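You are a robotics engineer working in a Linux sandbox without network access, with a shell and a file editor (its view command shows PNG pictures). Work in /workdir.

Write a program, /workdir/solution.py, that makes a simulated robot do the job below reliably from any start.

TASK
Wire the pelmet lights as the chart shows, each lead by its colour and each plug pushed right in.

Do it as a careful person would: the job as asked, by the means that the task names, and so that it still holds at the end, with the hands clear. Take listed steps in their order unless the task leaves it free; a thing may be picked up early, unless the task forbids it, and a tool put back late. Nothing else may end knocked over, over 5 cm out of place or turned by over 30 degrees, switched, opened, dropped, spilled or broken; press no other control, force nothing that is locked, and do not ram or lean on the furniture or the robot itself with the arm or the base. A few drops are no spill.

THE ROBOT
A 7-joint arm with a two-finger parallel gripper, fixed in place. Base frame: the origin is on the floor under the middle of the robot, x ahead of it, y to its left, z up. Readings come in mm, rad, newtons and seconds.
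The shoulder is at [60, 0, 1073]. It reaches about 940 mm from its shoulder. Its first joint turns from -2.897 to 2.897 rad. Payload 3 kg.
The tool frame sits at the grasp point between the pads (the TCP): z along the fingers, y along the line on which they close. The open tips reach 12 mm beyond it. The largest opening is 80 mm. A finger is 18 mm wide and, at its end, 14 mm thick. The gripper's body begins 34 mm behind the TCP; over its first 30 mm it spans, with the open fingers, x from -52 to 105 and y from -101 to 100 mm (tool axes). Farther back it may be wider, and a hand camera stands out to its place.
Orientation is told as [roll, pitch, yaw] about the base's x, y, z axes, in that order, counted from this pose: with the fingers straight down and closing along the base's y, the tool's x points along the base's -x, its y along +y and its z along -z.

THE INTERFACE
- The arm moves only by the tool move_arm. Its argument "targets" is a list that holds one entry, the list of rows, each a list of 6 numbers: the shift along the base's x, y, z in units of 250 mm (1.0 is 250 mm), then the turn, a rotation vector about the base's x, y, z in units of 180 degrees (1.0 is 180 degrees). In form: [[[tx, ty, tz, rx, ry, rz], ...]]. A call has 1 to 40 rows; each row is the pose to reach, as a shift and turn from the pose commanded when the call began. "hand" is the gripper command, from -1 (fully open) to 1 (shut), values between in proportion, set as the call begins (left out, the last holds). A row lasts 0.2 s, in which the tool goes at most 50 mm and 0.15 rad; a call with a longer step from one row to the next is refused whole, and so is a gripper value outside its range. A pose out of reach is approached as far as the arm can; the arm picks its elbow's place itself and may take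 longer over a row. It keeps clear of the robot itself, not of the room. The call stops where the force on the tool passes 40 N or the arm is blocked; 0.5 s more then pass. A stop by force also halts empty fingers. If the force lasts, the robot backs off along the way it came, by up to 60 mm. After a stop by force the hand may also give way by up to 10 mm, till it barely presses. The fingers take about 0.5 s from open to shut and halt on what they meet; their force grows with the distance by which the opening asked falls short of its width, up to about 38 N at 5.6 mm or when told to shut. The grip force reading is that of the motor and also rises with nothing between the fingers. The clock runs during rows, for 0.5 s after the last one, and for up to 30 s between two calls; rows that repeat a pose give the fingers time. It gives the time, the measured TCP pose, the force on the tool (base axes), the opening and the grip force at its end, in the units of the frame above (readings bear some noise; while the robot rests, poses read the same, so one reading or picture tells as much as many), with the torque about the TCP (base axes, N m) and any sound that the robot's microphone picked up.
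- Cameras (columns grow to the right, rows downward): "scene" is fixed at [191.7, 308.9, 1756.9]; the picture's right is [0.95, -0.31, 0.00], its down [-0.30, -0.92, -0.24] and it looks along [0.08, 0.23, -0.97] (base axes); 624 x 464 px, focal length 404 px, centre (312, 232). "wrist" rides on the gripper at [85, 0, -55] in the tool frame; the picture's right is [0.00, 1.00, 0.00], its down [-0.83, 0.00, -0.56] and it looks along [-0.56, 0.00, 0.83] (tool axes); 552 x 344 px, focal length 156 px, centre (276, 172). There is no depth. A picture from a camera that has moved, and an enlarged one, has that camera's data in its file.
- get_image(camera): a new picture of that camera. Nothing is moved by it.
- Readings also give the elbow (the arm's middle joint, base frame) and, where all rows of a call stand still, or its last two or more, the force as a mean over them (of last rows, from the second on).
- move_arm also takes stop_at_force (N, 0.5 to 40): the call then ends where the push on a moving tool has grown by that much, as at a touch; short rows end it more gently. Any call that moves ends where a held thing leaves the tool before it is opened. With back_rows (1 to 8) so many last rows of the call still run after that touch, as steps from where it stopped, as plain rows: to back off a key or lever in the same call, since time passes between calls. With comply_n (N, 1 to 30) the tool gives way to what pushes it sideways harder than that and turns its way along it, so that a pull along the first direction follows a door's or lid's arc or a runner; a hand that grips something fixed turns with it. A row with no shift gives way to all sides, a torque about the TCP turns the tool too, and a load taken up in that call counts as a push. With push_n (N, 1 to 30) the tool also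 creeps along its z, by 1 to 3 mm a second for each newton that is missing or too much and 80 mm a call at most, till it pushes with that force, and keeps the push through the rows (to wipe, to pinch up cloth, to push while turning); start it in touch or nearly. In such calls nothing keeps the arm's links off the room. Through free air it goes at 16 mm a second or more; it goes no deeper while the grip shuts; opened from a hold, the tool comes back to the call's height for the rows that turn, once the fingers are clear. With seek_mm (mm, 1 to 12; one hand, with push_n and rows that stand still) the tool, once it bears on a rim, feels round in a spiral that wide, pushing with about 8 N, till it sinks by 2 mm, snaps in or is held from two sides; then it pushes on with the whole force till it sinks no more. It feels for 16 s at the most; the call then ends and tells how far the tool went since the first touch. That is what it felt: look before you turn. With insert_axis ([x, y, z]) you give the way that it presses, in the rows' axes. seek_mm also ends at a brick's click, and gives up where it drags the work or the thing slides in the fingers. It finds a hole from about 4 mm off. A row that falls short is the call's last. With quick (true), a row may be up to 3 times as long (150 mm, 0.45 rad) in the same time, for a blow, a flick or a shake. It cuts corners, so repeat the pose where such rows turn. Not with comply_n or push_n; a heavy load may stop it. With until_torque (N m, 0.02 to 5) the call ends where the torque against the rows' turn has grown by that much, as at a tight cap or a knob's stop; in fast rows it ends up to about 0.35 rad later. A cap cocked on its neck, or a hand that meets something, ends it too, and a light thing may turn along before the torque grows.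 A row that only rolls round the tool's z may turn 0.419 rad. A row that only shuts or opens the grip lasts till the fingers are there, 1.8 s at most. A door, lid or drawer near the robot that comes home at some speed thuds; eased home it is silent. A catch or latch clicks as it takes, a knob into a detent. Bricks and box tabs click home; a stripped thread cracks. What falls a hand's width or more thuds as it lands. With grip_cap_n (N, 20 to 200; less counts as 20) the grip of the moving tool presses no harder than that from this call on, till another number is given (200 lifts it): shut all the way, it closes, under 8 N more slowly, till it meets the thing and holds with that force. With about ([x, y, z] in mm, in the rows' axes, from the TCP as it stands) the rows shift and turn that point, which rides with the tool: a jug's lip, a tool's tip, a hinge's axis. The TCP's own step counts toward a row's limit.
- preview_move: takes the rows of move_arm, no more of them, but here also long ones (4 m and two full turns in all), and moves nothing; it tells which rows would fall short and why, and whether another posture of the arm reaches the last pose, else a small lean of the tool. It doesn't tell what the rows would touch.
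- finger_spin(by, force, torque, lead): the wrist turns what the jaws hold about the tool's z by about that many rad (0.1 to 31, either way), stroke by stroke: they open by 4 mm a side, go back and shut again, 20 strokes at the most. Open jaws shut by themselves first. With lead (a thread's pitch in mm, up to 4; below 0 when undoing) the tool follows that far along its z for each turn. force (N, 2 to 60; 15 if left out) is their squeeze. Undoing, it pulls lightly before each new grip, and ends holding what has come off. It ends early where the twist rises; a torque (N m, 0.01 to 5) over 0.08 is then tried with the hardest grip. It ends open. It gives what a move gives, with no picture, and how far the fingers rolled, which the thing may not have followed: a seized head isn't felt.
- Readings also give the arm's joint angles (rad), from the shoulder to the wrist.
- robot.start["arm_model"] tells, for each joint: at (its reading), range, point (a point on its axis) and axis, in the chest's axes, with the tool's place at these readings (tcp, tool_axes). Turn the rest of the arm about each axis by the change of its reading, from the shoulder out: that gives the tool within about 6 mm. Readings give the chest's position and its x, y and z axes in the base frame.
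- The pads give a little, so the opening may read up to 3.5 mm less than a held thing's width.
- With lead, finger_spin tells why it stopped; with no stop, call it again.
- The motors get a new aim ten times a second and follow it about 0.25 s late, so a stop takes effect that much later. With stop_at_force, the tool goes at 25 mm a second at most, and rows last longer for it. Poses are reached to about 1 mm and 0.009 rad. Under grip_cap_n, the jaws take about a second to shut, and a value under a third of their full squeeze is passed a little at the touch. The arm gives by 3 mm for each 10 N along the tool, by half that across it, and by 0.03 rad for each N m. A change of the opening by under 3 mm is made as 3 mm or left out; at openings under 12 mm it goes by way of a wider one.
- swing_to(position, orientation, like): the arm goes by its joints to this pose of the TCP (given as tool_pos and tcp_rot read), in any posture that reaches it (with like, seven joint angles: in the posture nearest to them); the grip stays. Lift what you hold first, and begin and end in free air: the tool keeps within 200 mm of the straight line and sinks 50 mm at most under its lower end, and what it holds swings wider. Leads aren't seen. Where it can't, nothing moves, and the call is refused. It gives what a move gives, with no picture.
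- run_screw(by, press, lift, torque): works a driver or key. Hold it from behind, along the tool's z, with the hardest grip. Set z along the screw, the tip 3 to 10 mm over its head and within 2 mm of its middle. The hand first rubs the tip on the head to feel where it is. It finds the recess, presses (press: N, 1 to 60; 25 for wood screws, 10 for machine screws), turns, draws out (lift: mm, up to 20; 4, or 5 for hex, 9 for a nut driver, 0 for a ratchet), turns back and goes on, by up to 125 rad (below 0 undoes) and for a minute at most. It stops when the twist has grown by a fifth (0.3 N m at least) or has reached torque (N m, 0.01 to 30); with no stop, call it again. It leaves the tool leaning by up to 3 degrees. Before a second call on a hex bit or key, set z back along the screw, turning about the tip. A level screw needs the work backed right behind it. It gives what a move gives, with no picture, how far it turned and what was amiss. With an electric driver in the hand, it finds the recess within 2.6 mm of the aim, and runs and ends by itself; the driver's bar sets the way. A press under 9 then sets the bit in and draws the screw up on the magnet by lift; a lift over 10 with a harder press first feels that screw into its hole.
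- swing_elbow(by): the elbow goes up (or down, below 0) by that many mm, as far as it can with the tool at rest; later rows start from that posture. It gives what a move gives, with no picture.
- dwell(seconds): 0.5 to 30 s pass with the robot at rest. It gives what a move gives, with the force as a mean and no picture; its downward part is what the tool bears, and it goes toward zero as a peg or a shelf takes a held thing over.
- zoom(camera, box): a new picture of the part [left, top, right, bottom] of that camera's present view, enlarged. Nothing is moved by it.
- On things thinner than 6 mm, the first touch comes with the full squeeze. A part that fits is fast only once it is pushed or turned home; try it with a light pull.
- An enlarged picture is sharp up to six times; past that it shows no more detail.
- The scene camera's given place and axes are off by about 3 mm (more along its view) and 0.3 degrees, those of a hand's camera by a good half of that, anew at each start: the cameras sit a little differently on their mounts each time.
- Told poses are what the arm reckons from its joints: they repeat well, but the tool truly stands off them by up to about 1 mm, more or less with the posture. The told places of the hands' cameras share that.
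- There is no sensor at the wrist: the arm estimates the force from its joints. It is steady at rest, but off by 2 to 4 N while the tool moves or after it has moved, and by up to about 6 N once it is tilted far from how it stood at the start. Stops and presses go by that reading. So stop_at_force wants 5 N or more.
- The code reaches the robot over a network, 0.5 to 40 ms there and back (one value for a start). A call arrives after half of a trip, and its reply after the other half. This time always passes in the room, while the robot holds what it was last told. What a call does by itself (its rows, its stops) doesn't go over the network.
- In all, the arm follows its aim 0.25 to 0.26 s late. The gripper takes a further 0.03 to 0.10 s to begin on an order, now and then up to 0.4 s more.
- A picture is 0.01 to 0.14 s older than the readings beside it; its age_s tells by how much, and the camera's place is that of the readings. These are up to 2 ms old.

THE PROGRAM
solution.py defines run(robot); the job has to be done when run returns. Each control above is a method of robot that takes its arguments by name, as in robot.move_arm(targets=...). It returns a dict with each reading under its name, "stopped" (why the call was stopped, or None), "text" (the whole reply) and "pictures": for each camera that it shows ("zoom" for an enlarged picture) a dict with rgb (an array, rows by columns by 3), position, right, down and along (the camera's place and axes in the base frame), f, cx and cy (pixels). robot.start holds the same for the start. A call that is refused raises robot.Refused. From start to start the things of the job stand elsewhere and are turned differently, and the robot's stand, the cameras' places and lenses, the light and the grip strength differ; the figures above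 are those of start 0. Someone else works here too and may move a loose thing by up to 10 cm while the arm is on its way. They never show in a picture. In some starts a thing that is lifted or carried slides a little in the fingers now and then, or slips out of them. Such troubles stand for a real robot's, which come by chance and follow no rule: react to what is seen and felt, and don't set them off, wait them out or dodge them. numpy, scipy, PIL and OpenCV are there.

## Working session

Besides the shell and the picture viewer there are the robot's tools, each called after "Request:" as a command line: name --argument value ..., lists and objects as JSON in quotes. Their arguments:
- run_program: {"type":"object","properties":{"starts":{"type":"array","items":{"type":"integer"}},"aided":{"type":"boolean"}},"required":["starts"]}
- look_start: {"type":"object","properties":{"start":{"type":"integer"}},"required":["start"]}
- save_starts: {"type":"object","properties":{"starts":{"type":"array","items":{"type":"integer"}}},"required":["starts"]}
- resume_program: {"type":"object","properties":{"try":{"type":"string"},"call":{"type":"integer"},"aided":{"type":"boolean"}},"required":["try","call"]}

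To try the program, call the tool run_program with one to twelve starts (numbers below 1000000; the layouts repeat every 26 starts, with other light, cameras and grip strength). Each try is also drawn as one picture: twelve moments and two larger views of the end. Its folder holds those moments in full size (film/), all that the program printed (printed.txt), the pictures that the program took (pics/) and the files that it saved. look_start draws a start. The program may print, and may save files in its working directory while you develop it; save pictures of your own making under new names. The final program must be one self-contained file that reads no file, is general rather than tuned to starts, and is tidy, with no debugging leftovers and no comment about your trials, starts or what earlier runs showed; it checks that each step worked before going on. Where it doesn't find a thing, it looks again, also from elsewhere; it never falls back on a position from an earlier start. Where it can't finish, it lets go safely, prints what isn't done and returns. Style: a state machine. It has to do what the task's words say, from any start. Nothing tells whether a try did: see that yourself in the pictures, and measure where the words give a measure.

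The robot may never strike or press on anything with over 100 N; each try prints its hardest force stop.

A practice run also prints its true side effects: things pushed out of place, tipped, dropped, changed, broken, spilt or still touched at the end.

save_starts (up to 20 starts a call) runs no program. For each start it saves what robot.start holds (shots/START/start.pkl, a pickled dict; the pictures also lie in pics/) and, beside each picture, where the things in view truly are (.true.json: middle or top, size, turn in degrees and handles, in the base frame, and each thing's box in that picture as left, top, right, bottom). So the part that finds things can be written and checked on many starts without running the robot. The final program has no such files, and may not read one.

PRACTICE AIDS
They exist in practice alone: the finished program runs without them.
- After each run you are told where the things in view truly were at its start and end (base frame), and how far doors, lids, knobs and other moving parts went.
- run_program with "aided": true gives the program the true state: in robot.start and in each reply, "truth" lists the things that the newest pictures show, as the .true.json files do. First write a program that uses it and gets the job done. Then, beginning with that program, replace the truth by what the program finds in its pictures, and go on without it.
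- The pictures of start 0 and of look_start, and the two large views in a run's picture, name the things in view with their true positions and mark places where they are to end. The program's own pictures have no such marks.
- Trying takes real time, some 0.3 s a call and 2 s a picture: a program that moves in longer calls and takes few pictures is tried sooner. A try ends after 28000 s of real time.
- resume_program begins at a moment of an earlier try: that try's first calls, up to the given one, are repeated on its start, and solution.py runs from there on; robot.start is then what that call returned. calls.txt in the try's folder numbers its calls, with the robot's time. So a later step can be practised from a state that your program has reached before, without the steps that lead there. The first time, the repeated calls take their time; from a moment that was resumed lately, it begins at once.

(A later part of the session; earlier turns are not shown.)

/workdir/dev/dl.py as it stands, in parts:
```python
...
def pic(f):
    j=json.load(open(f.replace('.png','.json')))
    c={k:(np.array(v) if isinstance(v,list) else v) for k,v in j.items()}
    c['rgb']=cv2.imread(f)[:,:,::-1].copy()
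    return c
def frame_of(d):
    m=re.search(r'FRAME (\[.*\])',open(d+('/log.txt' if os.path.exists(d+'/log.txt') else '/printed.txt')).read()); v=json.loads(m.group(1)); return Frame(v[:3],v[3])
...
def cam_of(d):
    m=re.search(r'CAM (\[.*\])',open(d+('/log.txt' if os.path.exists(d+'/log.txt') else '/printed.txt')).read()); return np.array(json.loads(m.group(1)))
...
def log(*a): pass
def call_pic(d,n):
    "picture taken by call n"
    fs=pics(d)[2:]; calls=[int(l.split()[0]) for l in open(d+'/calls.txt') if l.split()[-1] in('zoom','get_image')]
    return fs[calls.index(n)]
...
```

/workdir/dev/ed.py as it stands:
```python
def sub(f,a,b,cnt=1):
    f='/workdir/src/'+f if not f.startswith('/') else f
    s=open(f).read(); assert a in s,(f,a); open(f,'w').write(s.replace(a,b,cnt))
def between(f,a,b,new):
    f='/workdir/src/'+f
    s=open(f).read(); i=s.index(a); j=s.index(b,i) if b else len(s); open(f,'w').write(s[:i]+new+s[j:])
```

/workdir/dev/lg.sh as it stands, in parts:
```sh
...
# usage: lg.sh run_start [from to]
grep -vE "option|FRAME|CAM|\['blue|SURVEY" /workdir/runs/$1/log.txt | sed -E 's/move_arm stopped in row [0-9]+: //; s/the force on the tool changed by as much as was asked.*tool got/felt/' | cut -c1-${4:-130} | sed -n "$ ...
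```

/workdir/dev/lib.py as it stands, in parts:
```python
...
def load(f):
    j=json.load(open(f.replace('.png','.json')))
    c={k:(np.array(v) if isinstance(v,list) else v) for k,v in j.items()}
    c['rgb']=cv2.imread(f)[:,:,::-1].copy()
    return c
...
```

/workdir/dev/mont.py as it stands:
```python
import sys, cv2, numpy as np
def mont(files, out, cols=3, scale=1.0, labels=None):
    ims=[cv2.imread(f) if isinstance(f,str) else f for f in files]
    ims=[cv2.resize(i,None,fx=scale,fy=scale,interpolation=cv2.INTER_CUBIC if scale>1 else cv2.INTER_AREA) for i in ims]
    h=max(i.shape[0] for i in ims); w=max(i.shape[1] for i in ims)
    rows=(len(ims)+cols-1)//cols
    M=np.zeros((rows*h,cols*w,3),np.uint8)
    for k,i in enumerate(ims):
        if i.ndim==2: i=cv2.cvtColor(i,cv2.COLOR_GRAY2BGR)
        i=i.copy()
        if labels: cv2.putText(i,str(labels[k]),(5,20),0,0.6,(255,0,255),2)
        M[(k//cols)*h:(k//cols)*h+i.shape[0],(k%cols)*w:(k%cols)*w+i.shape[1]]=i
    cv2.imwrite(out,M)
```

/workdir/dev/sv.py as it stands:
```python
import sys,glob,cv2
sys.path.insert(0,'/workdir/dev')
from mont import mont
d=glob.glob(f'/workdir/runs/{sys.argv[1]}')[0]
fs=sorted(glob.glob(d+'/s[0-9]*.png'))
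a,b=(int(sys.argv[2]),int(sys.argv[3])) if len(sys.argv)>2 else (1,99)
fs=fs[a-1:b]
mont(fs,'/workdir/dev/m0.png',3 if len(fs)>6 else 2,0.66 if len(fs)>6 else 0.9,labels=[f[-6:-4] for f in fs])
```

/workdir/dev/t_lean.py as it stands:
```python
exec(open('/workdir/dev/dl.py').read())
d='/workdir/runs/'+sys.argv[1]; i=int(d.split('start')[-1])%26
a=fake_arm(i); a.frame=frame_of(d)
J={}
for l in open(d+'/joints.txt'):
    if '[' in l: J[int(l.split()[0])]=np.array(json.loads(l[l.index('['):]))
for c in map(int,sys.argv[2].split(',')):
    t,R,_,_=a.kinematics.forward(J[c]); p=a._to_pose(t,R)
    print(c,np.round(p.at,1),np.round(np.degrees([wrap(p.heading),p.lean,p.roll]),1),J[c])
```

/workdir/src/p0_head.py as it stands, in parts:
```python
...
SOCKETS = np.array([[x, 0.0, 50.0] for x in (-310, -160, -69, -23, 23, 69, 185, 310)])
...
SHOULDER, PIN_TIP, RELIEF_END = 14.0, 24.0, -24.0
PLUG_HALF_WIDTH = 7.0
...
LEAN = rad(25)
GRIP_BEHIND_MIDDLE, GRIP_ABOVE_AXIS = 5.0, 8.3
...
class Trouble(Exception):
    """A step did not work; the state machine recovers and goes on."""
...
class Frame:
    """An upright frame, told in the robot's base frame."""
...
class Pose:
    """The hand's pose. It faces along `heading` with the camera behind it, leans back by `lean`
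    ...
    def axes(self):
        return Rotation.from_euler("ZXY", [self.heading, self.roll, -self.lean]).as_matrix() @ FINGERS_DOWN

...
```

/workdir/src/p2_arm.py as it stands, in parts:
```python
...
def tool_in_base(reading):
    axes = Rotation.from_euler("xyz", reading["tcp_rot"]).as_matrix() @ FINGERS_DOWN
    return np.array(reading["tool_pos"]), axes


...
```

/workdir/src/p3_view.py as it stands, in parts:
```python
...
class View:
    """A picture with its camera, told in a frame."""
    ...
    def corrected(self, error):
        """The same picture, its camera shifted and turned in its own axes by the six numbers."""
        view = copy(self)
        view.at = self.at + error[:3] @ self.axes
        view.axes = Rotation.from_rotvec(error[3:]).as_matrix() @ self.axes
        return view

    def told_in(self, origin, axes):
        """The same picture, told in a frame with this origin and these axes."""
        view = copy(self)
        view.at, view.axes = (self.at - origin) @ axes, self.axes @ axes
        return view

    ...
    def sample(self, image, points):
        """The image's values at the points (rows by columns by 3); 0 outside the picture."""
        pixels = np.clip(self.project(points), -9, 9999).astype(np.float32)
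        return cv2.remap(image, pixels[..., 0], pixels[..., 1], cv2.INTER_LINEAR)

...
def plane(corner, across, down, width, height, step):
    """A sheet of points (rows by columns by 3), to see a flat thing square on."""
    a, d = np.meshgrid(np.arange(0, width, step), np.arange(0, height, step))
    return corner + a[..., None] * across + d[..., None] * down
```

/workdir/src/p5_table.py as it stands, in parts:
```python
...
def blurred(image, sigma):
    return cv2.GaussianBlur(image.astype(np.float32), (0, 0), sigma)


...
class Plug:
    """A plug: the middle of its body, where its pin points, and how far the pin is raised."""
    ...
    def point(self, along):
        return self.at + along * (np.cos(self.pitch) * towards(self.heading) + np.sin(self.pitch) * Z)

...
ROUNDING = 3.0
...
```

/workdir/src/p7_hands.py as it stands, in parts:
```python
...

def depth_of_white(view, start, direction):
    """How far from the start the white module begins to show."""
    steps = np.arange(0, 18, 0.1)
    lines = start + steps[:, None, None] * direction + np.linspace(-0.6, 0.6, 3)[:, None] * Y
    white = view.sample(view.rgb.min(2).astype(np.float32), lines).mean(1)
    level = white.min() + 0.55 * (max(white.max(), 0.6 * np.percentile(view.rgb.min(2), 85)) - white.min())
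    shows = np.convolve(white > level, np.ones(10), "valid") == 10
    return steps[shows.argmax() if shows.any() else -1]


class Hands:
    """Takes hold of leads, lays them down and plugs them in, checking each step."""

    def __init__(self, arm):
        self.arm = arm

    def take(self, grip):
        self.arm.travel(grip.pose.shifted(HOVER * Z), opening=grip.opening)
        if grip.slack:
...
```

View /workdir/dev/m0.png

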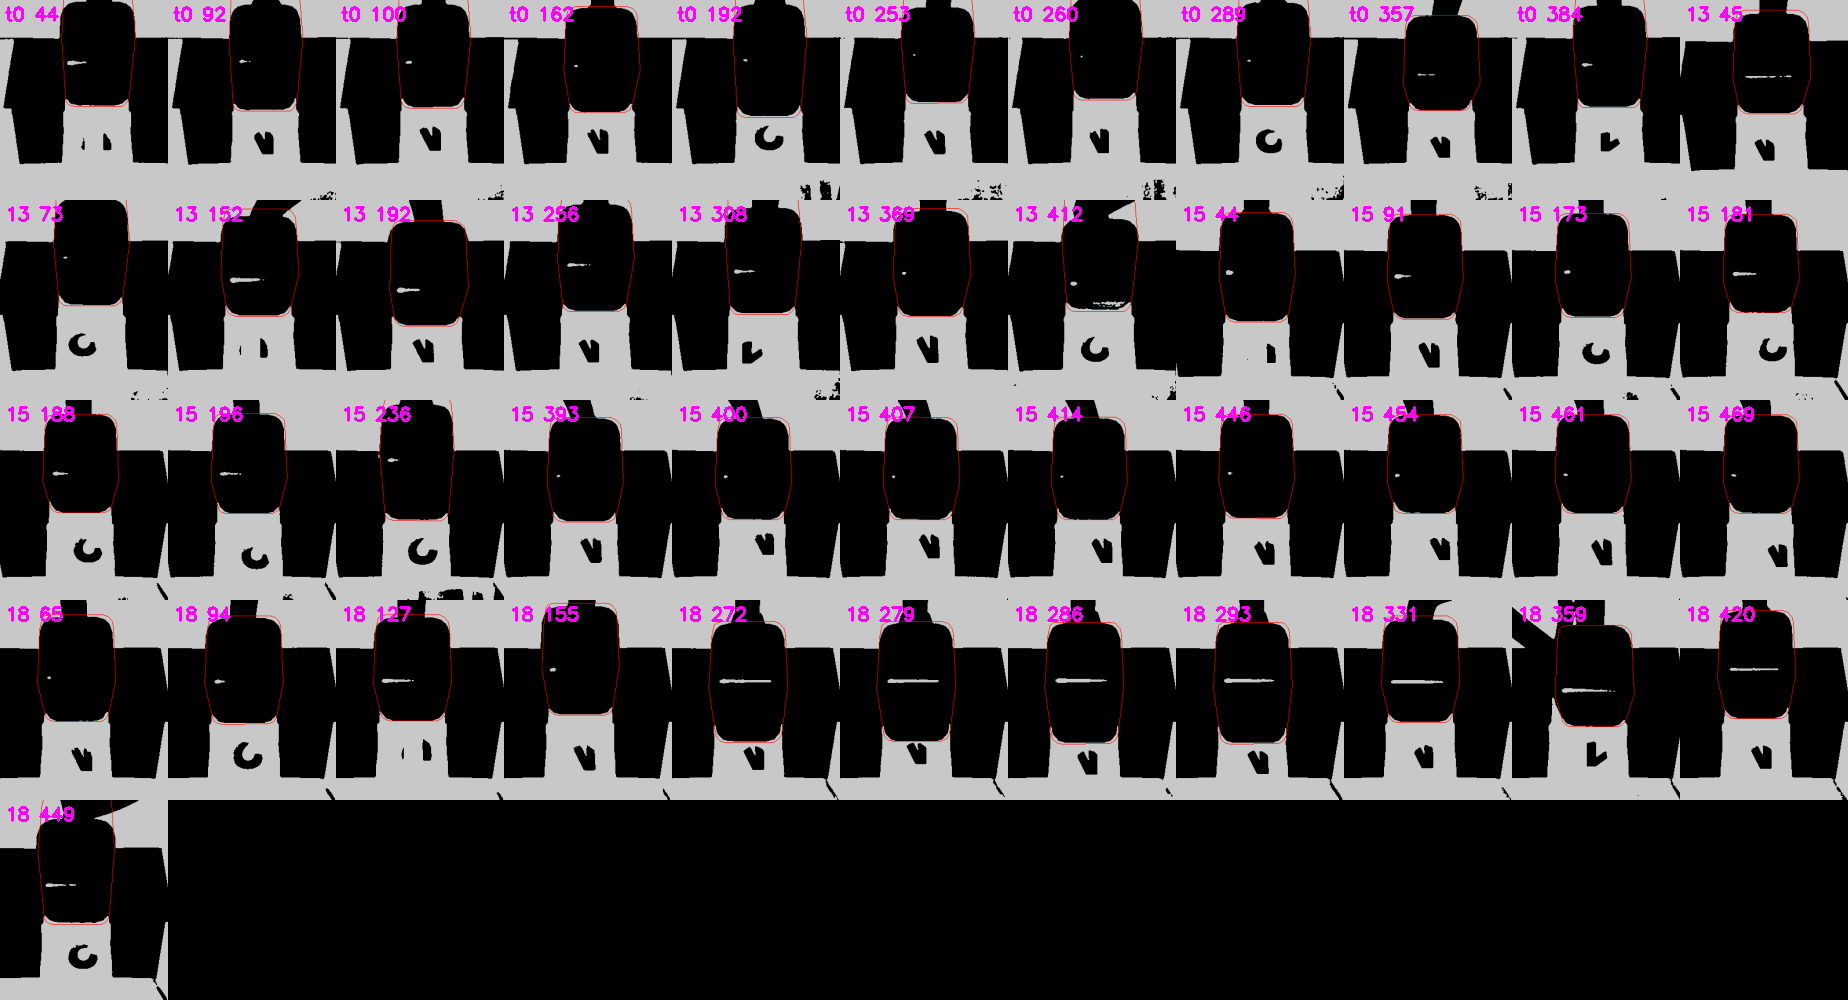

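```bash
cd /workdir; cat > /tmp/e.py <<'EOF'
exec(open('/workdir/dev/ed.py').read())
between('p7_hands.py','def depth_of_white','class Hands','''def held_plug(views):
    """How the plug sits in the fingers, from pictures told in the axes of a well held plug, from the TCP.

    Its front upper edge, its rear lower edge and the gap between the pads show against the white
    module in one picture or another.
    """
    middle = np.array([GRIP_BEHIND_MIDDLE, 0, -GRIP_ABOVE_AXIS])
    across, outwards = np.arange(-10, 10, 0.1), np.arange(0, 18, 0.1)

    def white_behind(end):
        sheet = plane(middle + end * (SHOULDER - ROUNDING) * X - 10 * Y, Y, end * Z, 20, 18, 0.1)
        shade = np.max([view.sample(blurred(view.rgb.min(2), 1) + 1, sheet) for view in views], 0)
        return (shade > 0.5 * np.percentile(shade, 90)) | (shade == 0)

    def edge(white, at, half_width):
        shows = np.convolve(white[:, np.abs(across - at) < half_width].mean(1) > 0.5, np.ones(10), "valid") == 10
        if not shows.any():
            raise Trouble("the plug does not show in the fingers")
        return outwards[shows.argmax()]

    front, rear = white_behind(1), white_behind(-1)
    above = edge(front, 0, 3.5)
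    side = across[front[(outwards > above - 1) & (outwards < above + 3)].mean(0) > 0.4][[0, -1]].mean()
    below = min(edge(rear, side + off, 0.4) for off in (-4.2, 4.2))
    pitch = np.arcsin(np.clip(((above + below) / 2 - PLUG_HALF_WIDTH) / (SHOULDER - ROUNDING), -0.5, 0.5))
    return Plug("", middle + [0, side, (above - below) / 2], 0.0, pitch)


''')
EOF
python3 /tmp/e.py; cat > dev/t_h2.py <<'EOF'
exec(open('/workdir/dev/dl.py').read())
for d in sorted(glob.glob('/workdir/runs/'+sys.argv[1])):
    F=frame_of(d);E=cam_of(d); i=int(d.split('start')[-1]); S=pickle.load(open(f'/workdir/shots/{i}/start.pkl','rb'))
    at0,ax0=tool_in_base(S); v0=View(S['pictures']['wrist'],Frame()).told_in(at0,ax0)
    L=open(d+'/log.txt').read().splitlines()
    for n,l in enumerate(L):
        m=re.match(r'\[(\d+)\] held',l)
        if not m: continue
        c=int(m[1]); vs=[]
        for k in (c-2,c):
            v=View(pic(call_pic(d,k)),F); R=v.axes.T@np.linalg.inv(v0.axes.T); at=v.at-R@v0.at
            vs.append(v.corrected(E).told_in(at,R@Pose(0,0.0,LEAN).axes.T))
        try: p=held_plug(vs)
        except Trouble as e: print(d[-2:],c,e); continue
        tr=L[n-1].split('truth')[-1]; pr=[x for x in L[n+1:n+4] if 'pressed' in x][:1]
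        print(d[-2:],c,np.round(p.at,1),'p%.1f'%np.degrees(p.pitch),'tip%.1f'%p.point(24)[2],'| true',tr,pr[0][13:] if pr else '')
EOF
python3 dev/t_h2.py '016*'
```

```text
t0 44 [ 5.   1.4 -9.5] p4.7 tip-7.5 | true  [1.6, 0.4, -9.9] 22 True [0.2, 12.9, 0.8]
t0 92 [ 5.   1.5 -8.8] p5.5 tip-6.5 | true  [7.1, 0.3, -10.9] 22 False [0.4, 3.0, -0.8]
t0 100 [ 5.   1.5 -9. ] p3.6 tip-7.5 | true  [6.1, 0.4, -10.8]  22 True [0.4, 8.0, 1.0]
t0 162 [ 5.   1.5 -8.1] p4.7 tip-6.1 | true  [6.5, 0.3, -9.8]  22 False [0.2, 5.0, -0.9]
t0 192 [ 5.   1.5 -8.1] p8.4 tip-4.6 | true  [6.0, 0.5, -10.2]  22 False [0.3, 3.5, -0.4]
t0 253 [ 5.   1.4 -9.2] p-0.3 tip-9.4 | true  [6.3, -0.5, -12.3]  22 False [0.4, 3.0, -0.5]
t0 260 [  5.    1.4 -10.4] p2.1 tip-9.5 | true  [5.2, 0.1, -12.4]  22 True [0.3, 8.9, 2.7]
t0 289 [ 5.   1.5 -9.4] p3.6 tip-7.9 | true  [5.8, 0.2, -11.3]  22 True [0.2, 8.7, 1.4]
t0 357 [ 5.   1.5 -7.5] p-0.5 tip-7.7 | true  [7.9, -0.1, -10.3]  22 True [0.1, 5.8, -0.5]
t0 384 [ 5.   1.5 -9. ] p2.9 tip-7.8 | true  [4.5, -0.2, -10.4]  22 False [0.5, 6.5, -0.7]
13 45 [ 5.   0.1 -9.3] p1.6 tip-8.6 | true  [4.4, 0.1, -10.3] 22 True [0.4, 11.3, -0.7]
13 73 [  5.    0.1 -11.6] p5.0 tip-9.5 | true  [5.6, 0.7, -12.7] 22 True [0.7, 10.1, 1.9]
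13 152 [ 5.   0.1 -8.9] p1.6 tip-8.2 | true  [2.6, 1.0, -9.8]  22 True [0.7, 11.5, -0.4]
13 192 [ 5.   0.1 -7.4] p3.9 tip-5.7 | true  [-1.0, 0.9, -6.7]  22 True [0.7, 15.7, -0.7]
13 256 [  5.    0.1 -10.5] p5.0 tip-8.4 | true  [4.4, 1.3, -10.7]  22 False [1.1, 7.9, -0.8]
13 308 [ 5.   0.1 -9.9] p4.7 tip-7.9 | true  [1.9, 1.2, -10.0]  22 True [0.8, 12.9, -1.4]
13 369 [ 5.   0.1 -9.2] p4.4 tip-7.4 | true  [3.5, 0.1, -9.5]  22 True [0.6, 11.0, -0.3]
13 412 [ 5.   0.1 -9.2] p-3.1 tip-10.5 | true  [2.6, 1.1, -8.8]  22 True [0.6, 12.5, -0.3]
15 44 [ 5.  -1.3 -8.8] p6.8 tip-6.0 | true  [2.3, -0.1, -11.2] 22 True [-1.3, 11.9, -1.1]
15 91 [ 5.  -1.3 -8.9] p3.9 tip-7.2 | true  [2.3, -0.2, -10.6] 22 False [-1.3, 7.6, -1.2]
15 173 [ 5.  -1.3 -9.2] p3.9 tip-7.5 | true  [5.2, 0.3, -11.9]  22 False [-1.3, 3.9, -1.2]
15 181 [ 5.  -1.3 -9.6] p1.3 tip-9.0 | true  [5.1, 0.7, -12.6]  22 False [1.4, -0.1, 3.1]
15 188 [ 5.  -1.3 -9.5] p1.6 tip-8.8 | true  [4.9, 0.6, -12.1]  22 False [-1.3, 3.2, -1.9]
15 196 [ 5.  -1.3 -9.5] p1.8 tip-8.7 | true  [5.3, -0.2, -12.6]  22 False [0.4, 0.2, 3.6]
15 236 [ 5.  -1.3 -9.8] p10.5 tip-5.4 | true  [3.9, 0.2, -12.2]  22 True [-1.3, 11.2, -0.5]
15 393 [ 5.  -1.3 -8.2] p3.9 tip-6.6 | true  [6.3, 0.7, -11.0]  22 False [-1.5, 1.6, -1.5]
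15 400 [ 5.  -1.3 -8.5] p2.9 tip-7.2 | true  [6.8, 0.6, -10.9]  22 False [0.4, -1.5, 3.2]
15 407 [ 5.  -1.4 -8.5] p2.9 tip-7.2 | true  [6.1, -0.1, -10.2]  22 False [-1.3, 1.5, -1.8]
15 414 [ 5.  -1.3 -8.5] p2.9 tip-7.2 | true  [5.6, 0.4, -10.3]  22 False [1.3, -1.4, 4.5]
15 446 [ 5.  -1.3 -9. ] p4.4 tip-7.1 | true  [5.2, 0.0, -11.6]  22 False [-1.3, 4.0, -1.1]
15 454 [ 5.  -1.3 -9.4] p1.6 tip-8.7 | true  [4.4, -0.1, -11.9]  22 False [1.5, 0.4, 3.4]
15 461 [ 5.  -1.3 -9.4] p1.6 tip-8.7 | true  [4.4, 0.4, -11.9]  22 False [-1.3, 3.9, -1.8]
15 469 [ 5.  -1.3 -9.4] p1.3 tip-8.8 | true  [3.7, 0.2, -11.3]  22 False [2.3, 0.7, 3.5]
18 65 [ 5.  -1.6 -9.1] p3.6 tip-7.6 | true  [5.7, 0.1, -10.1] 22 True [-0.8, 9.4, -1.0]
18 94 [ 5.  -1.6 -8.9] p3.9 tip-7.2 | true  [3.6, 0.1, -9.3] 22 True [-0.7, 12.9, -0.5]
18 127 [ 5.  -1.6 -9.2] p3.4 tip-7.7 | true  [3.6, 0.5, -9.9]  22 True [-0.7, 12.4, -0.6]
18 155 [  5.   -1.6 -10.9] p5.7 tip-8.5 | true  [0.5, 0.5, -10.5]  22 True [-0.4, 14.0, -0.9]
18 272 [ 5.  -1.6 -6.6] p10.7 tip-2.1 | true  [7.1, 0.4, -7.9]  22 False [1.3, 1.2, -1.1]
18 279 [ 5.  -1.6 -6.6] p10.7 tip-2.1 | true  [6.8, 0.0, -8.7]  22 False [-0.9, 2.7, 4.4]
18 286 [ 5.  -1.6 -6.4] p11.5 tip-1.6 | true  [7.0, -0.0, -7.9]  22 False [-0.7, 2.8, -2.2]
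18 293 [ 5.  -1.6 -6.4] p11.5 tip-1.6 | true  [6.4, 0.0, -7.6]  22 False [0.8, 0.6, 3.5]
18 331 [ 5.  -1.6 -8.8] p2.6 tip-7.7 | true  [4.8, 0.7, -10.2]  22 True [-0.4, 11.6, -0.4]
18 359 [ 5.  -1.6 -7.8] p2.3 tip-6.9 | true  [1.9, 1.4, -8.6]  22 True [0.1, 9.8, -2.3]
18 420 [  5.   -1.6 -10. ] p5.0 tip-7.9 | true  [7.8, 0.6, -12.0]  22 True [-0.5, 8.7, -0.2]
18 449 [ 5.  -1.6 -8.8] p3.6 tip-7.3 | true  [-0.2, 0.4, -8.5]  22 False [-0.6, 12.6, -1.2]
```

```bash
cd /workdir; cat > dev/t_seat.py <<'EOF'
exec(open('/workdir/dev/dl.py').read())
rows=[]
for d in sorted(glob.glob('/workdir/runs/'+sys.argv[1])):
    F=frame_of(d);E=cam_of(d)
    calls=[int(l.split()[0]) for l in open(d+'/calls.txt') if l.split()[-1]=='zoom']
    ss=[int(re.match(r'\[(\d+)\]',l)[1]) for l in open(d+'/log.txt') if 'SURVEY' in l]
    for c in (ss[len(ss)//2],ss[-1]):
        vs=[View(pic(call_pic(d,k)),F).corrected(E) for k in calls[calls.index(c)-2:calls.index(c)+1]]
        row=[]
        for s in SOCKETS:
            v=min(vs,key=lambda v:abs(v.at[0]-s[0]))
            sh=plane(s+[-22,12,7],X,-Y,44,56,0.2); im=v.sample(v.rgb,sh)[:,:,::-1].copy()
            cv2.line(im,(0,60),(20,60),(0,255,0)); row.append(im)
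        rows.append(np.hstack(row))
cv2.imwrite('/workdir/dev/m0.png',cv2.resize(np.vstack(rows),None,fx=0.65,fy=0.65))
EOF
python3 dev/t_seat.py '016*'
```

```text
(no output)
```

View /workdir/dev/m0.png

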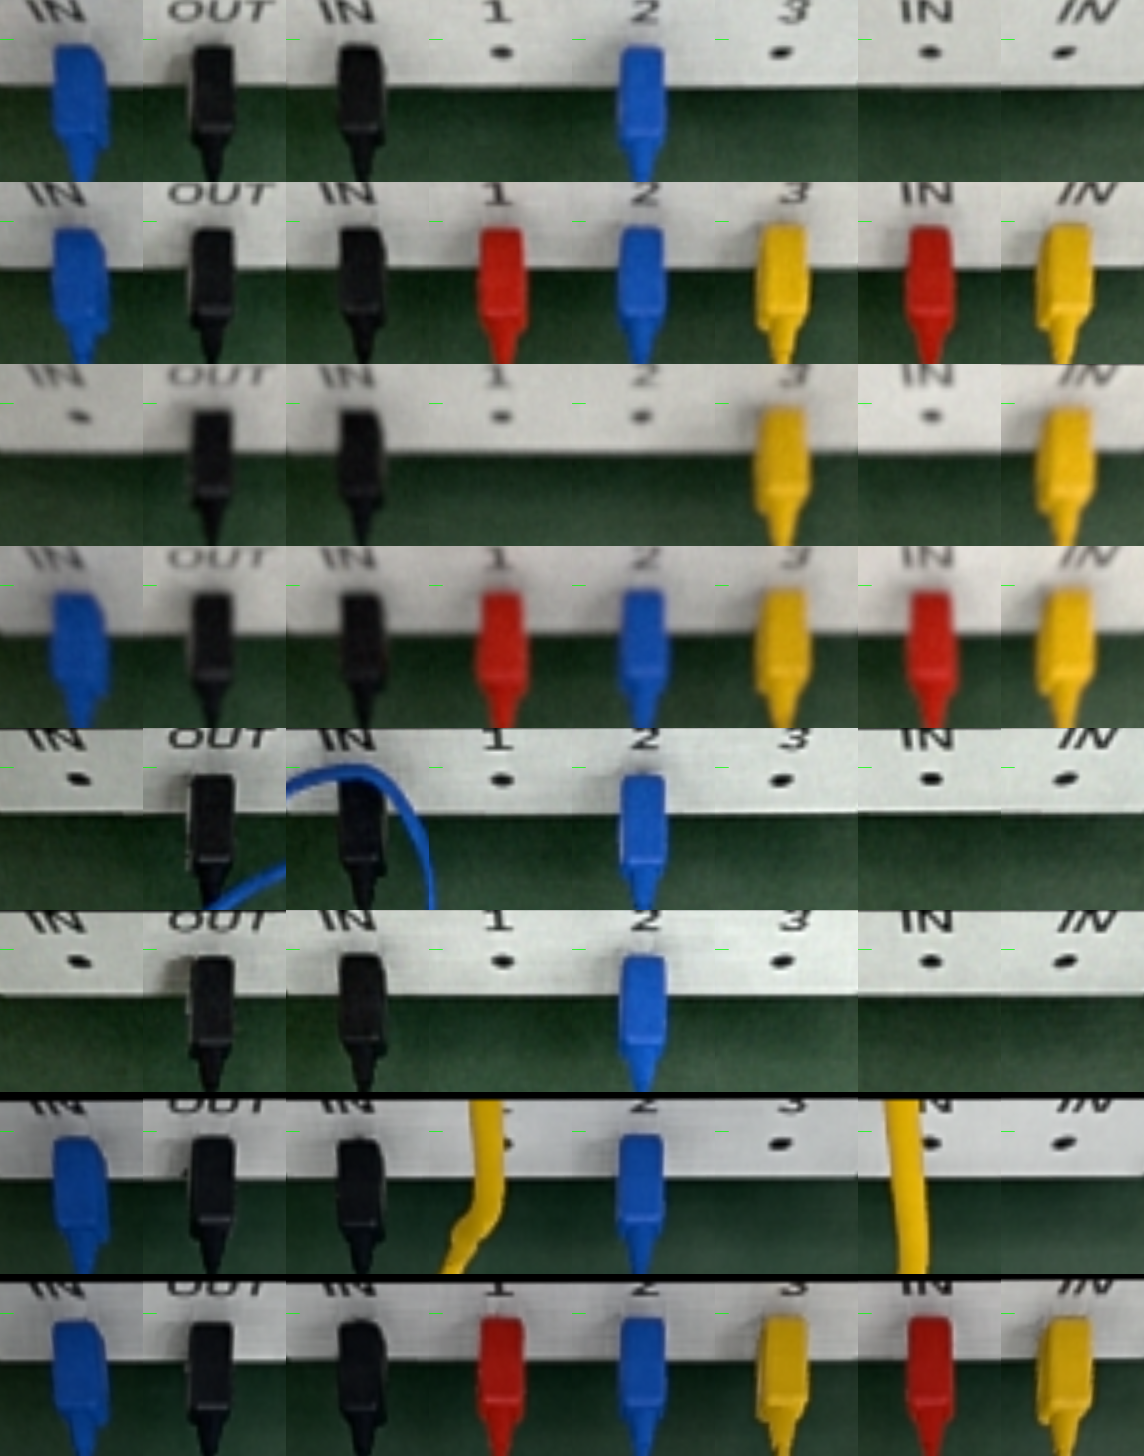

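```bash
cd /workdir; python3 dev/sv.py 016_start18; cp dev/m0.png dev/m1.png; python3 dev/sv.py 016_start13; for s in 18 13; do grep -E "PLAN|TROUBLE|spot|SURVEY" runs/016_start$s/log.txt | sed -E 's/(SURVEY [0-9]+).*/\1/' | cut -c1-95 | tr '\n' ';' | sed 's/\[[0-9]*\] SURVEY/\n/g; s/\[[0-9]*\] //g'; echo; done
```

```text
 1;spot [100.0, -130.0, 7.0] 180.00 hang 0.00 shift True;PLAN black (120.1,-105.3,15.3 h26 l25 r0) slack 0.00 twist 0.00 True to None;
 2;spot [180.0, -230.0, 7.0] 0.87;PLAN blue (64.3,-252.5,15.3 h-168 l25 r0) slack 0.00 twist 0.00 False to 0;
 3;PLAN blue (79.3,-224.1,15.3 h1 l25 r0) slack 0.00 twist 12.00 False to 4;
 4;spot [300.0, -155.0, 7.0] 0.80;PLAN black (107.4,-129.7,15.3 h-174 l25 r0) slack 0.00 twist 0.00 False to 1;
 5;PLAN black (219.3,-183.0,15.3 h-3 l25 r0) slack 0.00 twist 0.00 False to 2;
 6;spot [320.0, -170.0, 7.0] 0.00 hang 489.00 shift False;PLAN yellow (-225.6,-111.5,12.0 h20 l0 r0) slack 114.00 twist -20.00 False to None;
 7;spot [0.0, -230.0, 7.0] 0.61;PLAN yellow (176.6,-243.3,15.3 h-104 l25 r0) slack 0.00 twist -24.00 False to 7;TROUBLE the yellow plug is not where it was seen;
 8;spot [-340.0, -210.0, 7.0] 180.00 hang 603.00 shift False;PLAN red (-76.6,-250.1,15.3 h168 l-25 r0) slack 0.00 twist 0.00 True to None;
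 9;spot [-340.0, -230.0, 7.0] 195.00 hang 537.00 shift False;PLAN yellow (147.8,-85.7,12.0 h66 l0 r0) slack 66.00 twist 0.00 True to None;TROUBLE the yellow lead is not where it was seen;
 10;spot [-300.0, -215.0, 7.0] 0.86;PLAN red (153.0,-187.5,15.3 h42 l25 r0) slack 0.00 twist 0.00 False to 6;TROUBLE the red plug does not snap in;
 11;spot [-300.0, -215.0, 7.0] 0.86;PLAN red (188.9,-115.2,15.3 h66 l25 r0) slack 0.00 twist 0.00 False to 6;
 12;PLAN red (-269.3,-209.5,15.3 h-172 l25 r0) slack 0.00 twist 12.00 False to 3;
 13;spot [320.0, -170.0, 7.0] 0.00 hang 561.00 shift False;PLAN yellow (86.7,-168.5,12.0 h111 l0 r0) slack 42.00 twist 0.00 True to None;
 14;spot [-20.0, -215.0, 7.0] 0.63;PLAN yellow (160.2,-119.4,15.3 h40 l25 r0) slack 0.00 twist 0.00 False to 7;
 15;PLAN yellow (5.0,-214.3,15.3 h-133 l25 r0) slack 0.00 twist -33.00 False to 5;
 16;

 1;spot [-120.0, -155.0, 7.0] 0.75;PLAN yellow (-64.5,-106.9,15.3 h17 l25 r0) slack 0.00 twist 12.00 False to 7;
 2;PLAN yellow (6.6,-212.2,15.3 h-180 l25 r0) slack 0.00 twist 0.00 False to 5;
 3;spot [360.0, -190.0, 7.0] 0.00 hang 537.00 shift False;PLAN black (175.7,-76.8,14.7 h138 l25 r0) slack 66.00 twist -20.00 False to None;
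 4;spot [360.0, -190.0, 7.0] 0.00 hang 603.00 shift False;PLAN blue (114.0,-212.1,15.3 h150 l25 r0) slack 0.00 twist 0.00 False to None;TROUBLE the fingers shut to 15 mm, which is not what they were to hold;
 5;spot [340.0, -185.0, 7.0] 0.87;PLAN black (-175.4,-223.3,15.3 h-111 l25 r0) slack 0.00 twist 12.00 False to 1;
 6;PLAN black (220.9,-185.0,15.3 h0 l25 r0) slack 0.00 twist 0.00 False to 2;TROUBLE the black plug is not where it was seen;
 7;PLAN black (220.4,-185.6,15.3 h-1 l25 r0) slack 0.00 twist 0.00 False to 2;
 8;spot [-340.0, -150.0, 7.0] 180.00 hang 603.00 shift False;PLAN red (-59.2,-270.5,12.6 h-40 l0 r0) slack 0.00 twist -35.00 False to None;
 9;spot [-320.0, -155.0, 7.0] 0.87;PLAN red (-245.2,-173.1,15.3 h-175 l25 r0) slack 0.00 twist 0.00 False to 6;
 10;spot [-260.0, -150.0, 7.0] 180.00 hang 0.00 shift False;PLAN red (-145.1,-213.1,15.3 h-107 l25 r0) slack 0.00 twist 18.00 False to None;
 11;PLAN red (-263.3,-154.8,15.3 h165 l25 r0) slack 0.00 twist 0.00 False to 3;
 12;spot [-340.0, -170.0, 7.0] 180.00 hang 459.00 shift False;PLAN blue (237.2,-288.9,12.0 h153 l0 r0) slack 144.00 twist 0.00 False to None;
 13;spot [160.0, -215.0, 7.0] 0.84;PLAN blue (-235.1,-179.0,15.3 h176 l25 r0) slack 0.00 twist 0.00 False to 0;
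 14;spot [100.0, -270.0, 7.0] 0.00 hang 66.00 shift False;PLAN blue (-0.8,-252.3,12.0 h18 l0 r0) slack 66.00 twist 0.00 False to None;TROUBLE the blue lead is not where it was seen;
 15;PLAN blue (31.6,-201.5,15.3 h27 l25 r0) slack 0.00 twist -33.00 False to 4;
 16;
```

View /workdir/dev/m1.png

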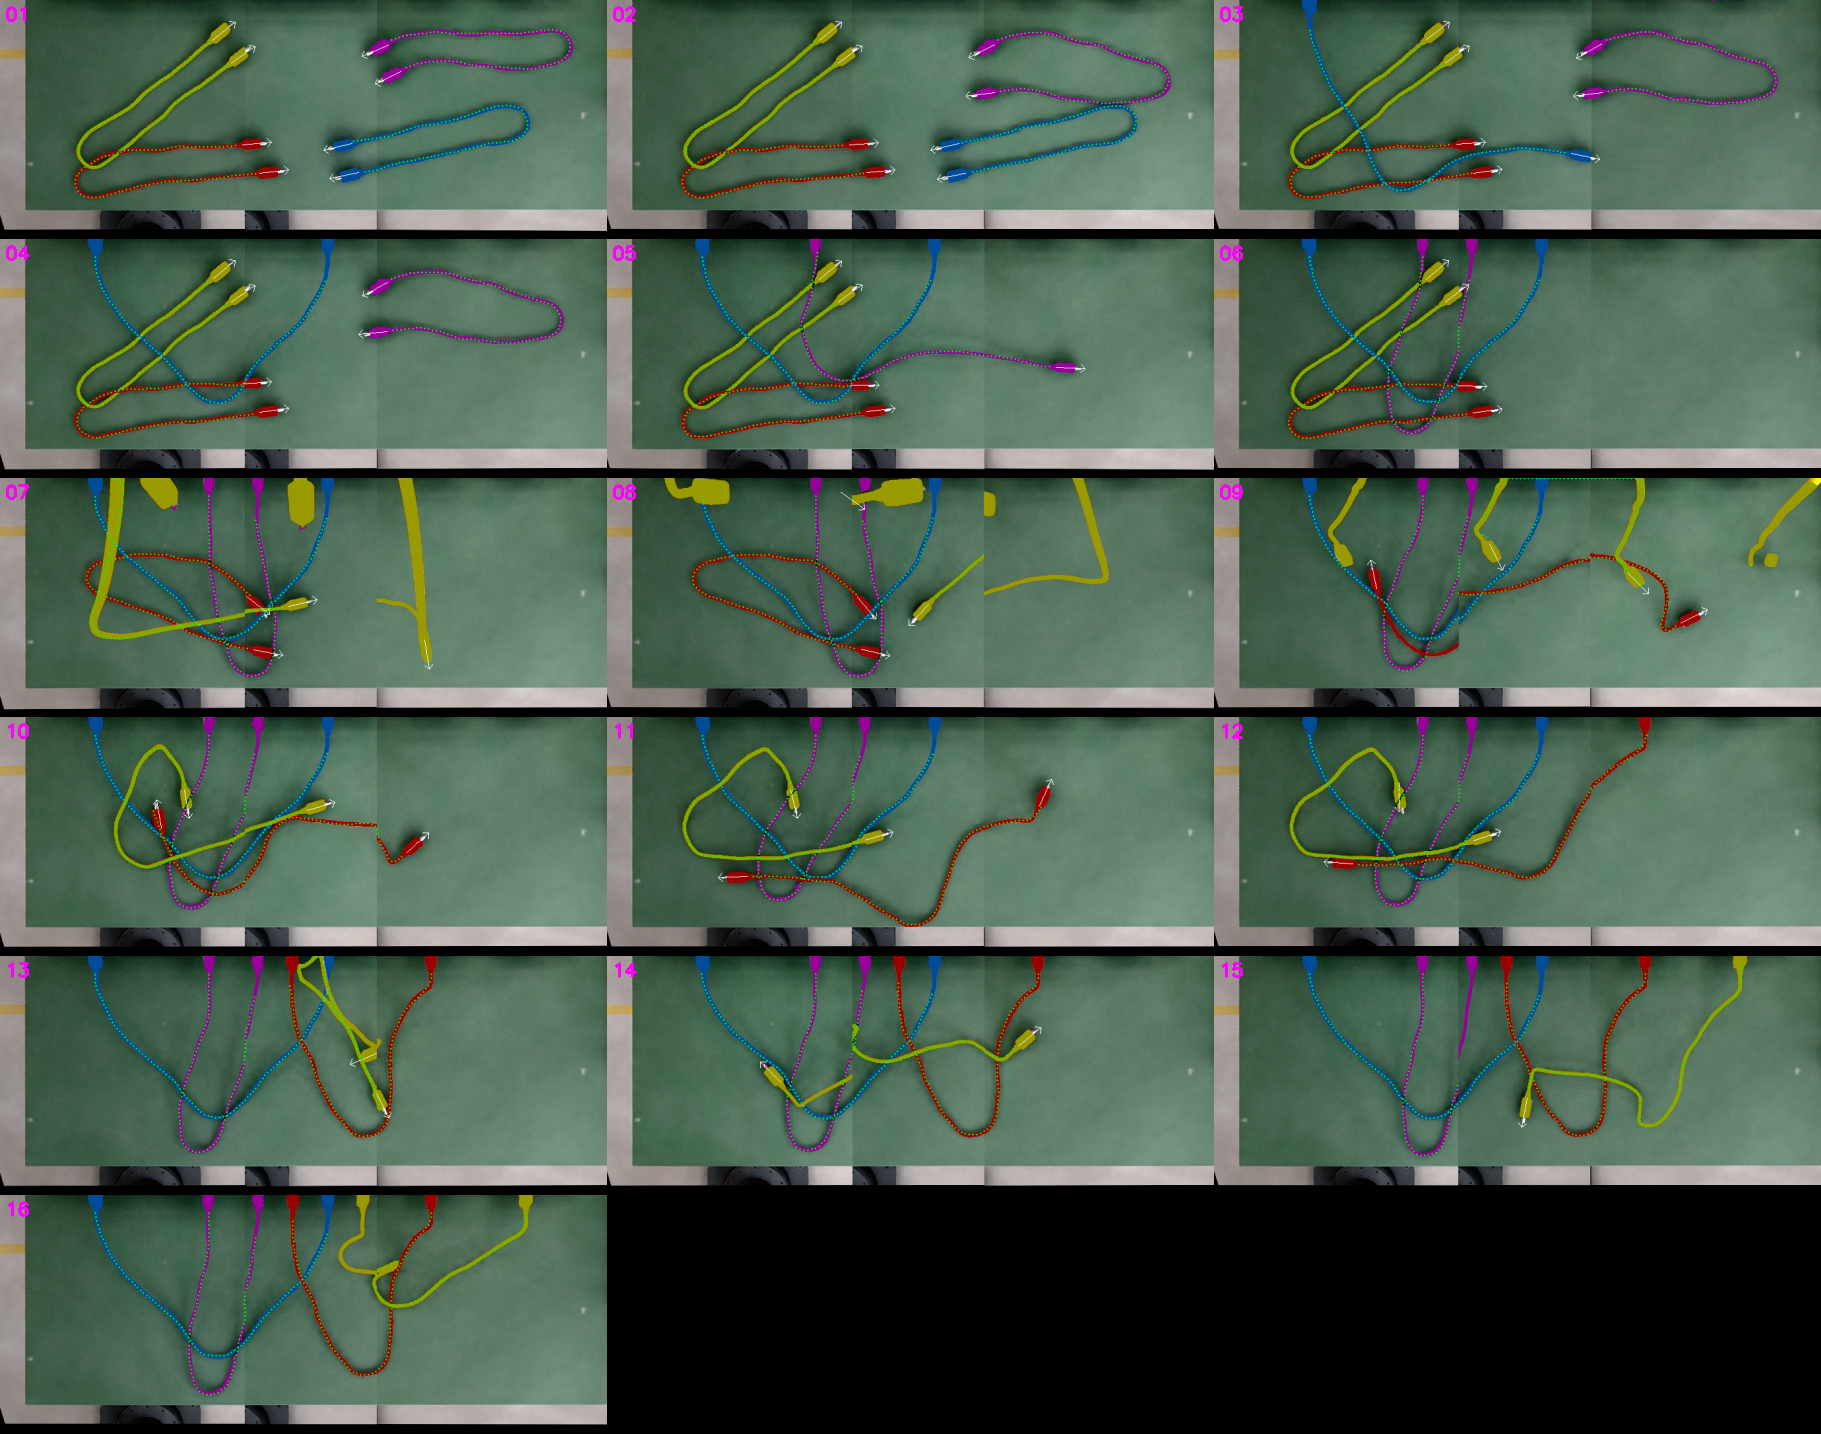

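View /workdir/dev/m0.png

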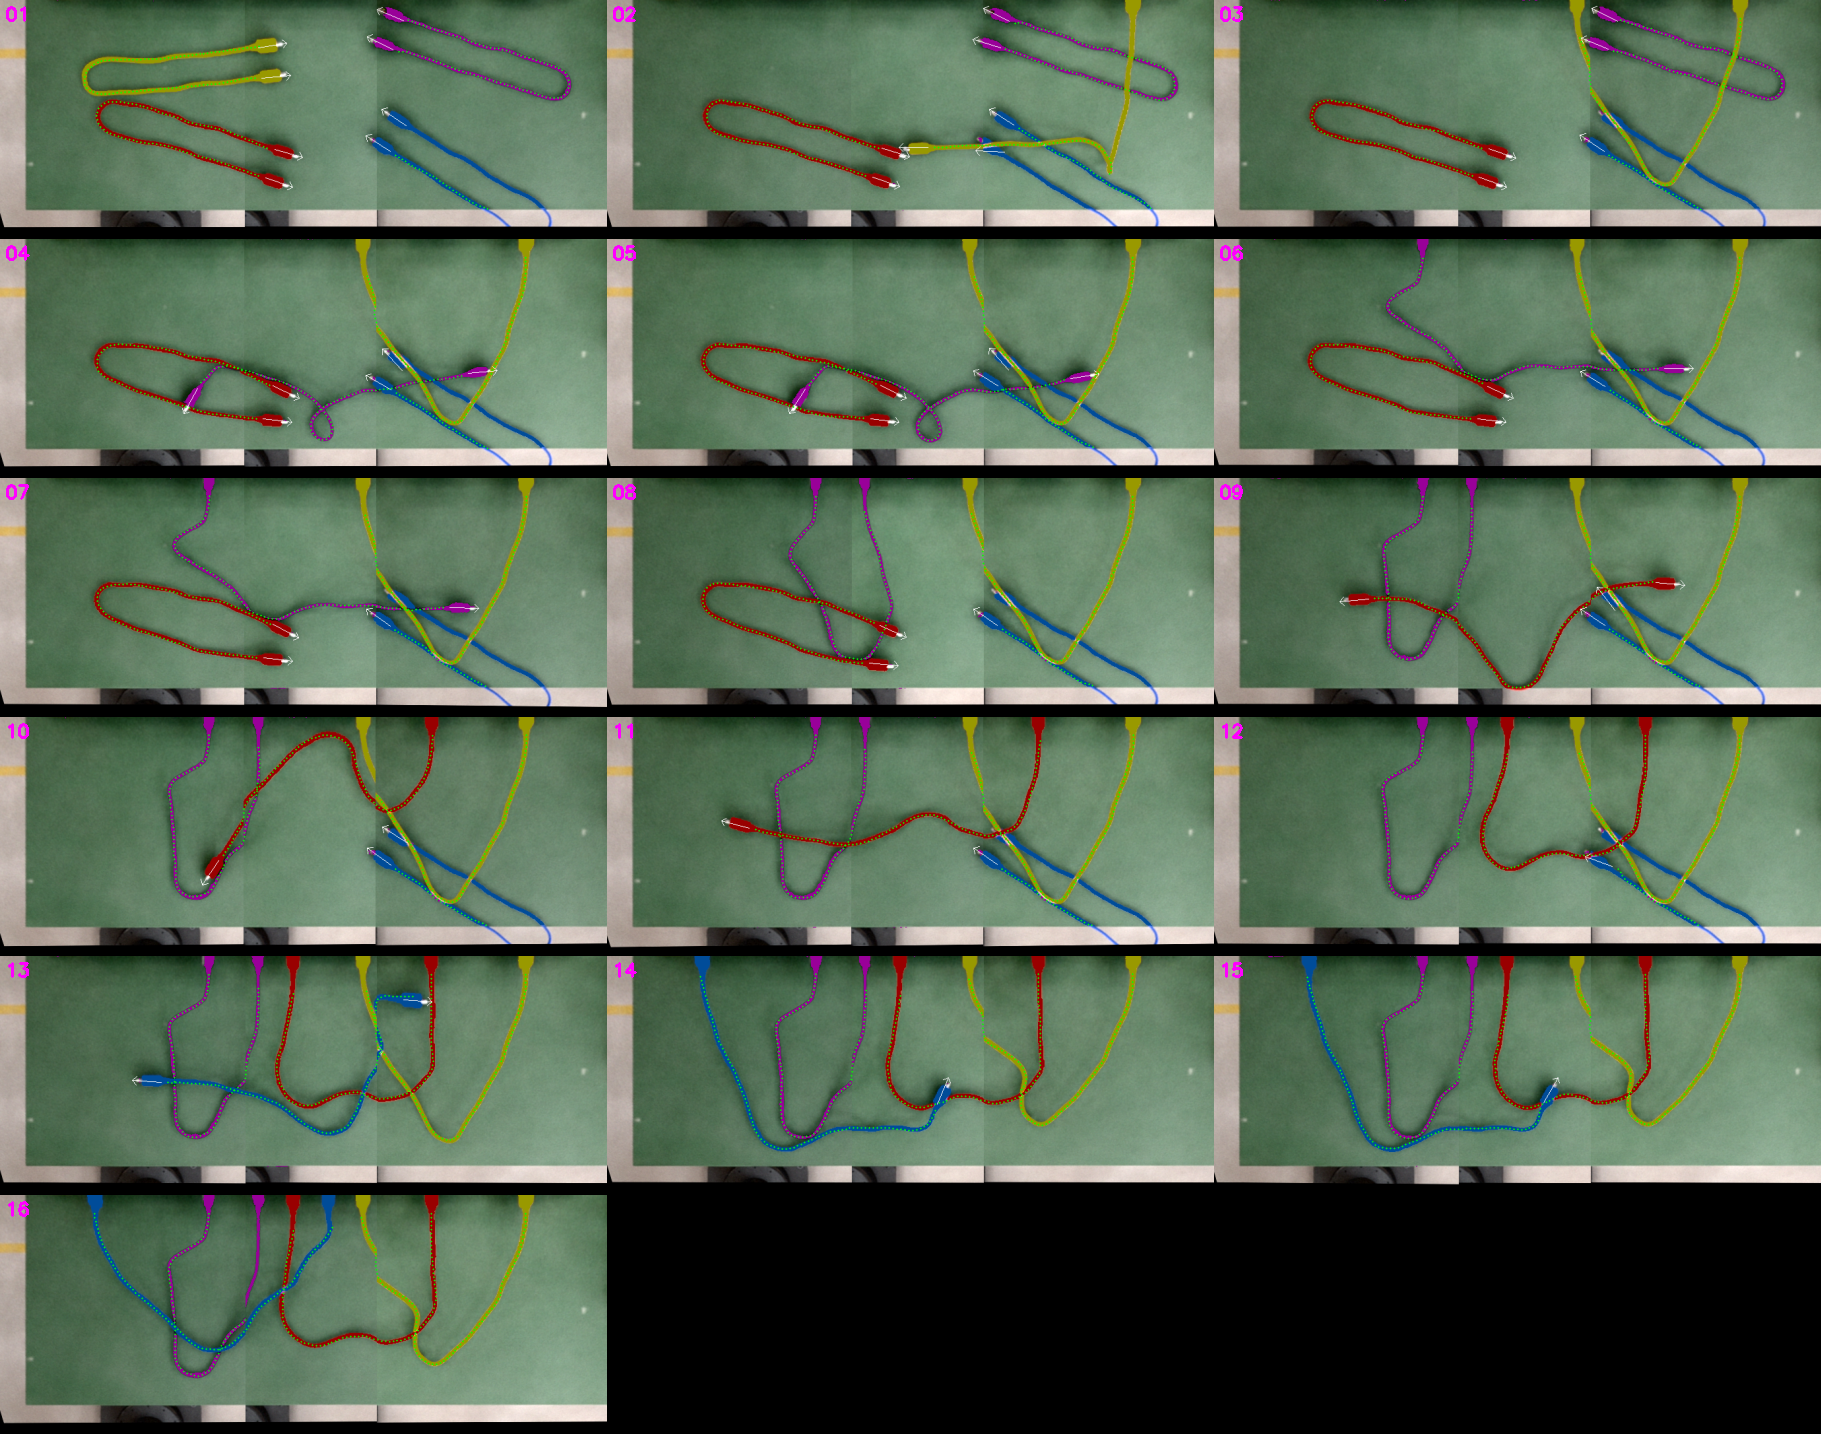

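```bash
cd /workdir; sed -n 165,200p runs/016_start18/calls.txt | tr '\n' ';'; echo; python3 dev/t_lean.py 016_start18 172,173,174,175,176,177,178,179,180,181,182,183,184,185,186,187,188 2>&1 | cut -c1-50; cat > /tmp/z.py <<'EOF'
exec(open('/workdir/dev/dl.py').read())
d='/workdir/runs/016_start18'
cs=[int(l.split()[0]) for l in open(d+'/calls.txt') if l.split()[-1]=='zoom' and 168<int(l.split()[0])<240]
mont([call_pic(d,c) for c in cs[:12]],'/workdir/dev/m0.png',4,0.85,labels=cs)
EOF
python3 /tmp/z.py; ls runs/016_start18/film
```

```text
165 321.5 s move_arm;166 321.5 s zoom;167 325.4 s move_arm;168 328.2 s move_arm;169 328.2 s zoom;170 329.3 s move_arm;171 331.7 s move_arm;172 333.0 s move_arm;173 344.7 s move_arm;174 350.3 s move_arm;175 355.9 s move_arm;176 358.2 s move_arm;177 361.1 s swing_to;178 363.4 s move_arm;179 365.8 s move_arm;180 367.9 s move_arm;181 369.8 s move_arm;182 371.9 s move_arm;183 374.3 s move_arm;184 376.2 s move_arm;185 384.7 s move_arm;186 386.0 s move_arm;187 387.4 s move_arm;188 389.9 s move_arm;189 392.0 s move_arm;190 392.0 s zoom;191 393.9 s move_arm;192 393.9 s zoom;193 395.7 s move_arm;194 395.7 s zoom;195 400.0 s move_arm;196 404.1 s move_arm;197 404.1 s zoom;198 405.4 s move_arm;199 406.7 s move_arm;200 408.0 s move_arm;
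172 [-225.5 -112.7   10.4] [20.   0.4  0. ] [ 1.96
173 [-212.6 -150.3  280. ] [89.9 30.8 -0. ] [ 2.27
174 [-212.2 -150.1  402.3] [90.  42.7  0.1] [ 2.15
175 [-212.2 -150.   524.7] [90.  54.7  0.2] [ 2.13
176 [ -34.9 -157.3  524.5] [90.  54.8  0.2] [ 2.24
177 [ -34.8 -157.1  524.1] [89.9 54.7  0.2] [ 1.14
178 [ 142.3 -164.   524.6] [89.9 54.6  0. ] [ 1.08
179 [ 319.5 -169.6  525.7] [90.  54.6  0. ] [ 0.88
180 [ 180.2 -169.7  439.9] [90.  46.5 -0.2] [ 1.07
181 [  55.  -169.7  374. ] [90.  40.   0.1] [ 1.13
182 [   6.6 -170.   332.9] [ 1.352e+02  2.010e+01 
183 [ -43.5 -170.9  290.1] [-1.796e+02 -2.000e-01 
184 [-107.2 -170.3  166.1] [-1.797e+02 -2.000e-01 
 -1.899e+00]
185 [-129.6 -169.9   13.6] [-179.6   -0.3   -0. ] 
186 [-129.7 -170.3   13.4] [-1.796e+02 -2.000e-01 
187 [-131.1 -170.6   47.8] [-1.797e+02 -2.000e-01 
188 [-165.  -146.3  199.5] [135.1  -7.5  -0.3] [ 1
00_0s.png
01_32s.png
02_54s.png
03_101s.png
04_159s.png
05_244s.png
06_307s.png
07_429s.png
08_601s.png
09_782s.png
10_872s.png
11_970s.png
```

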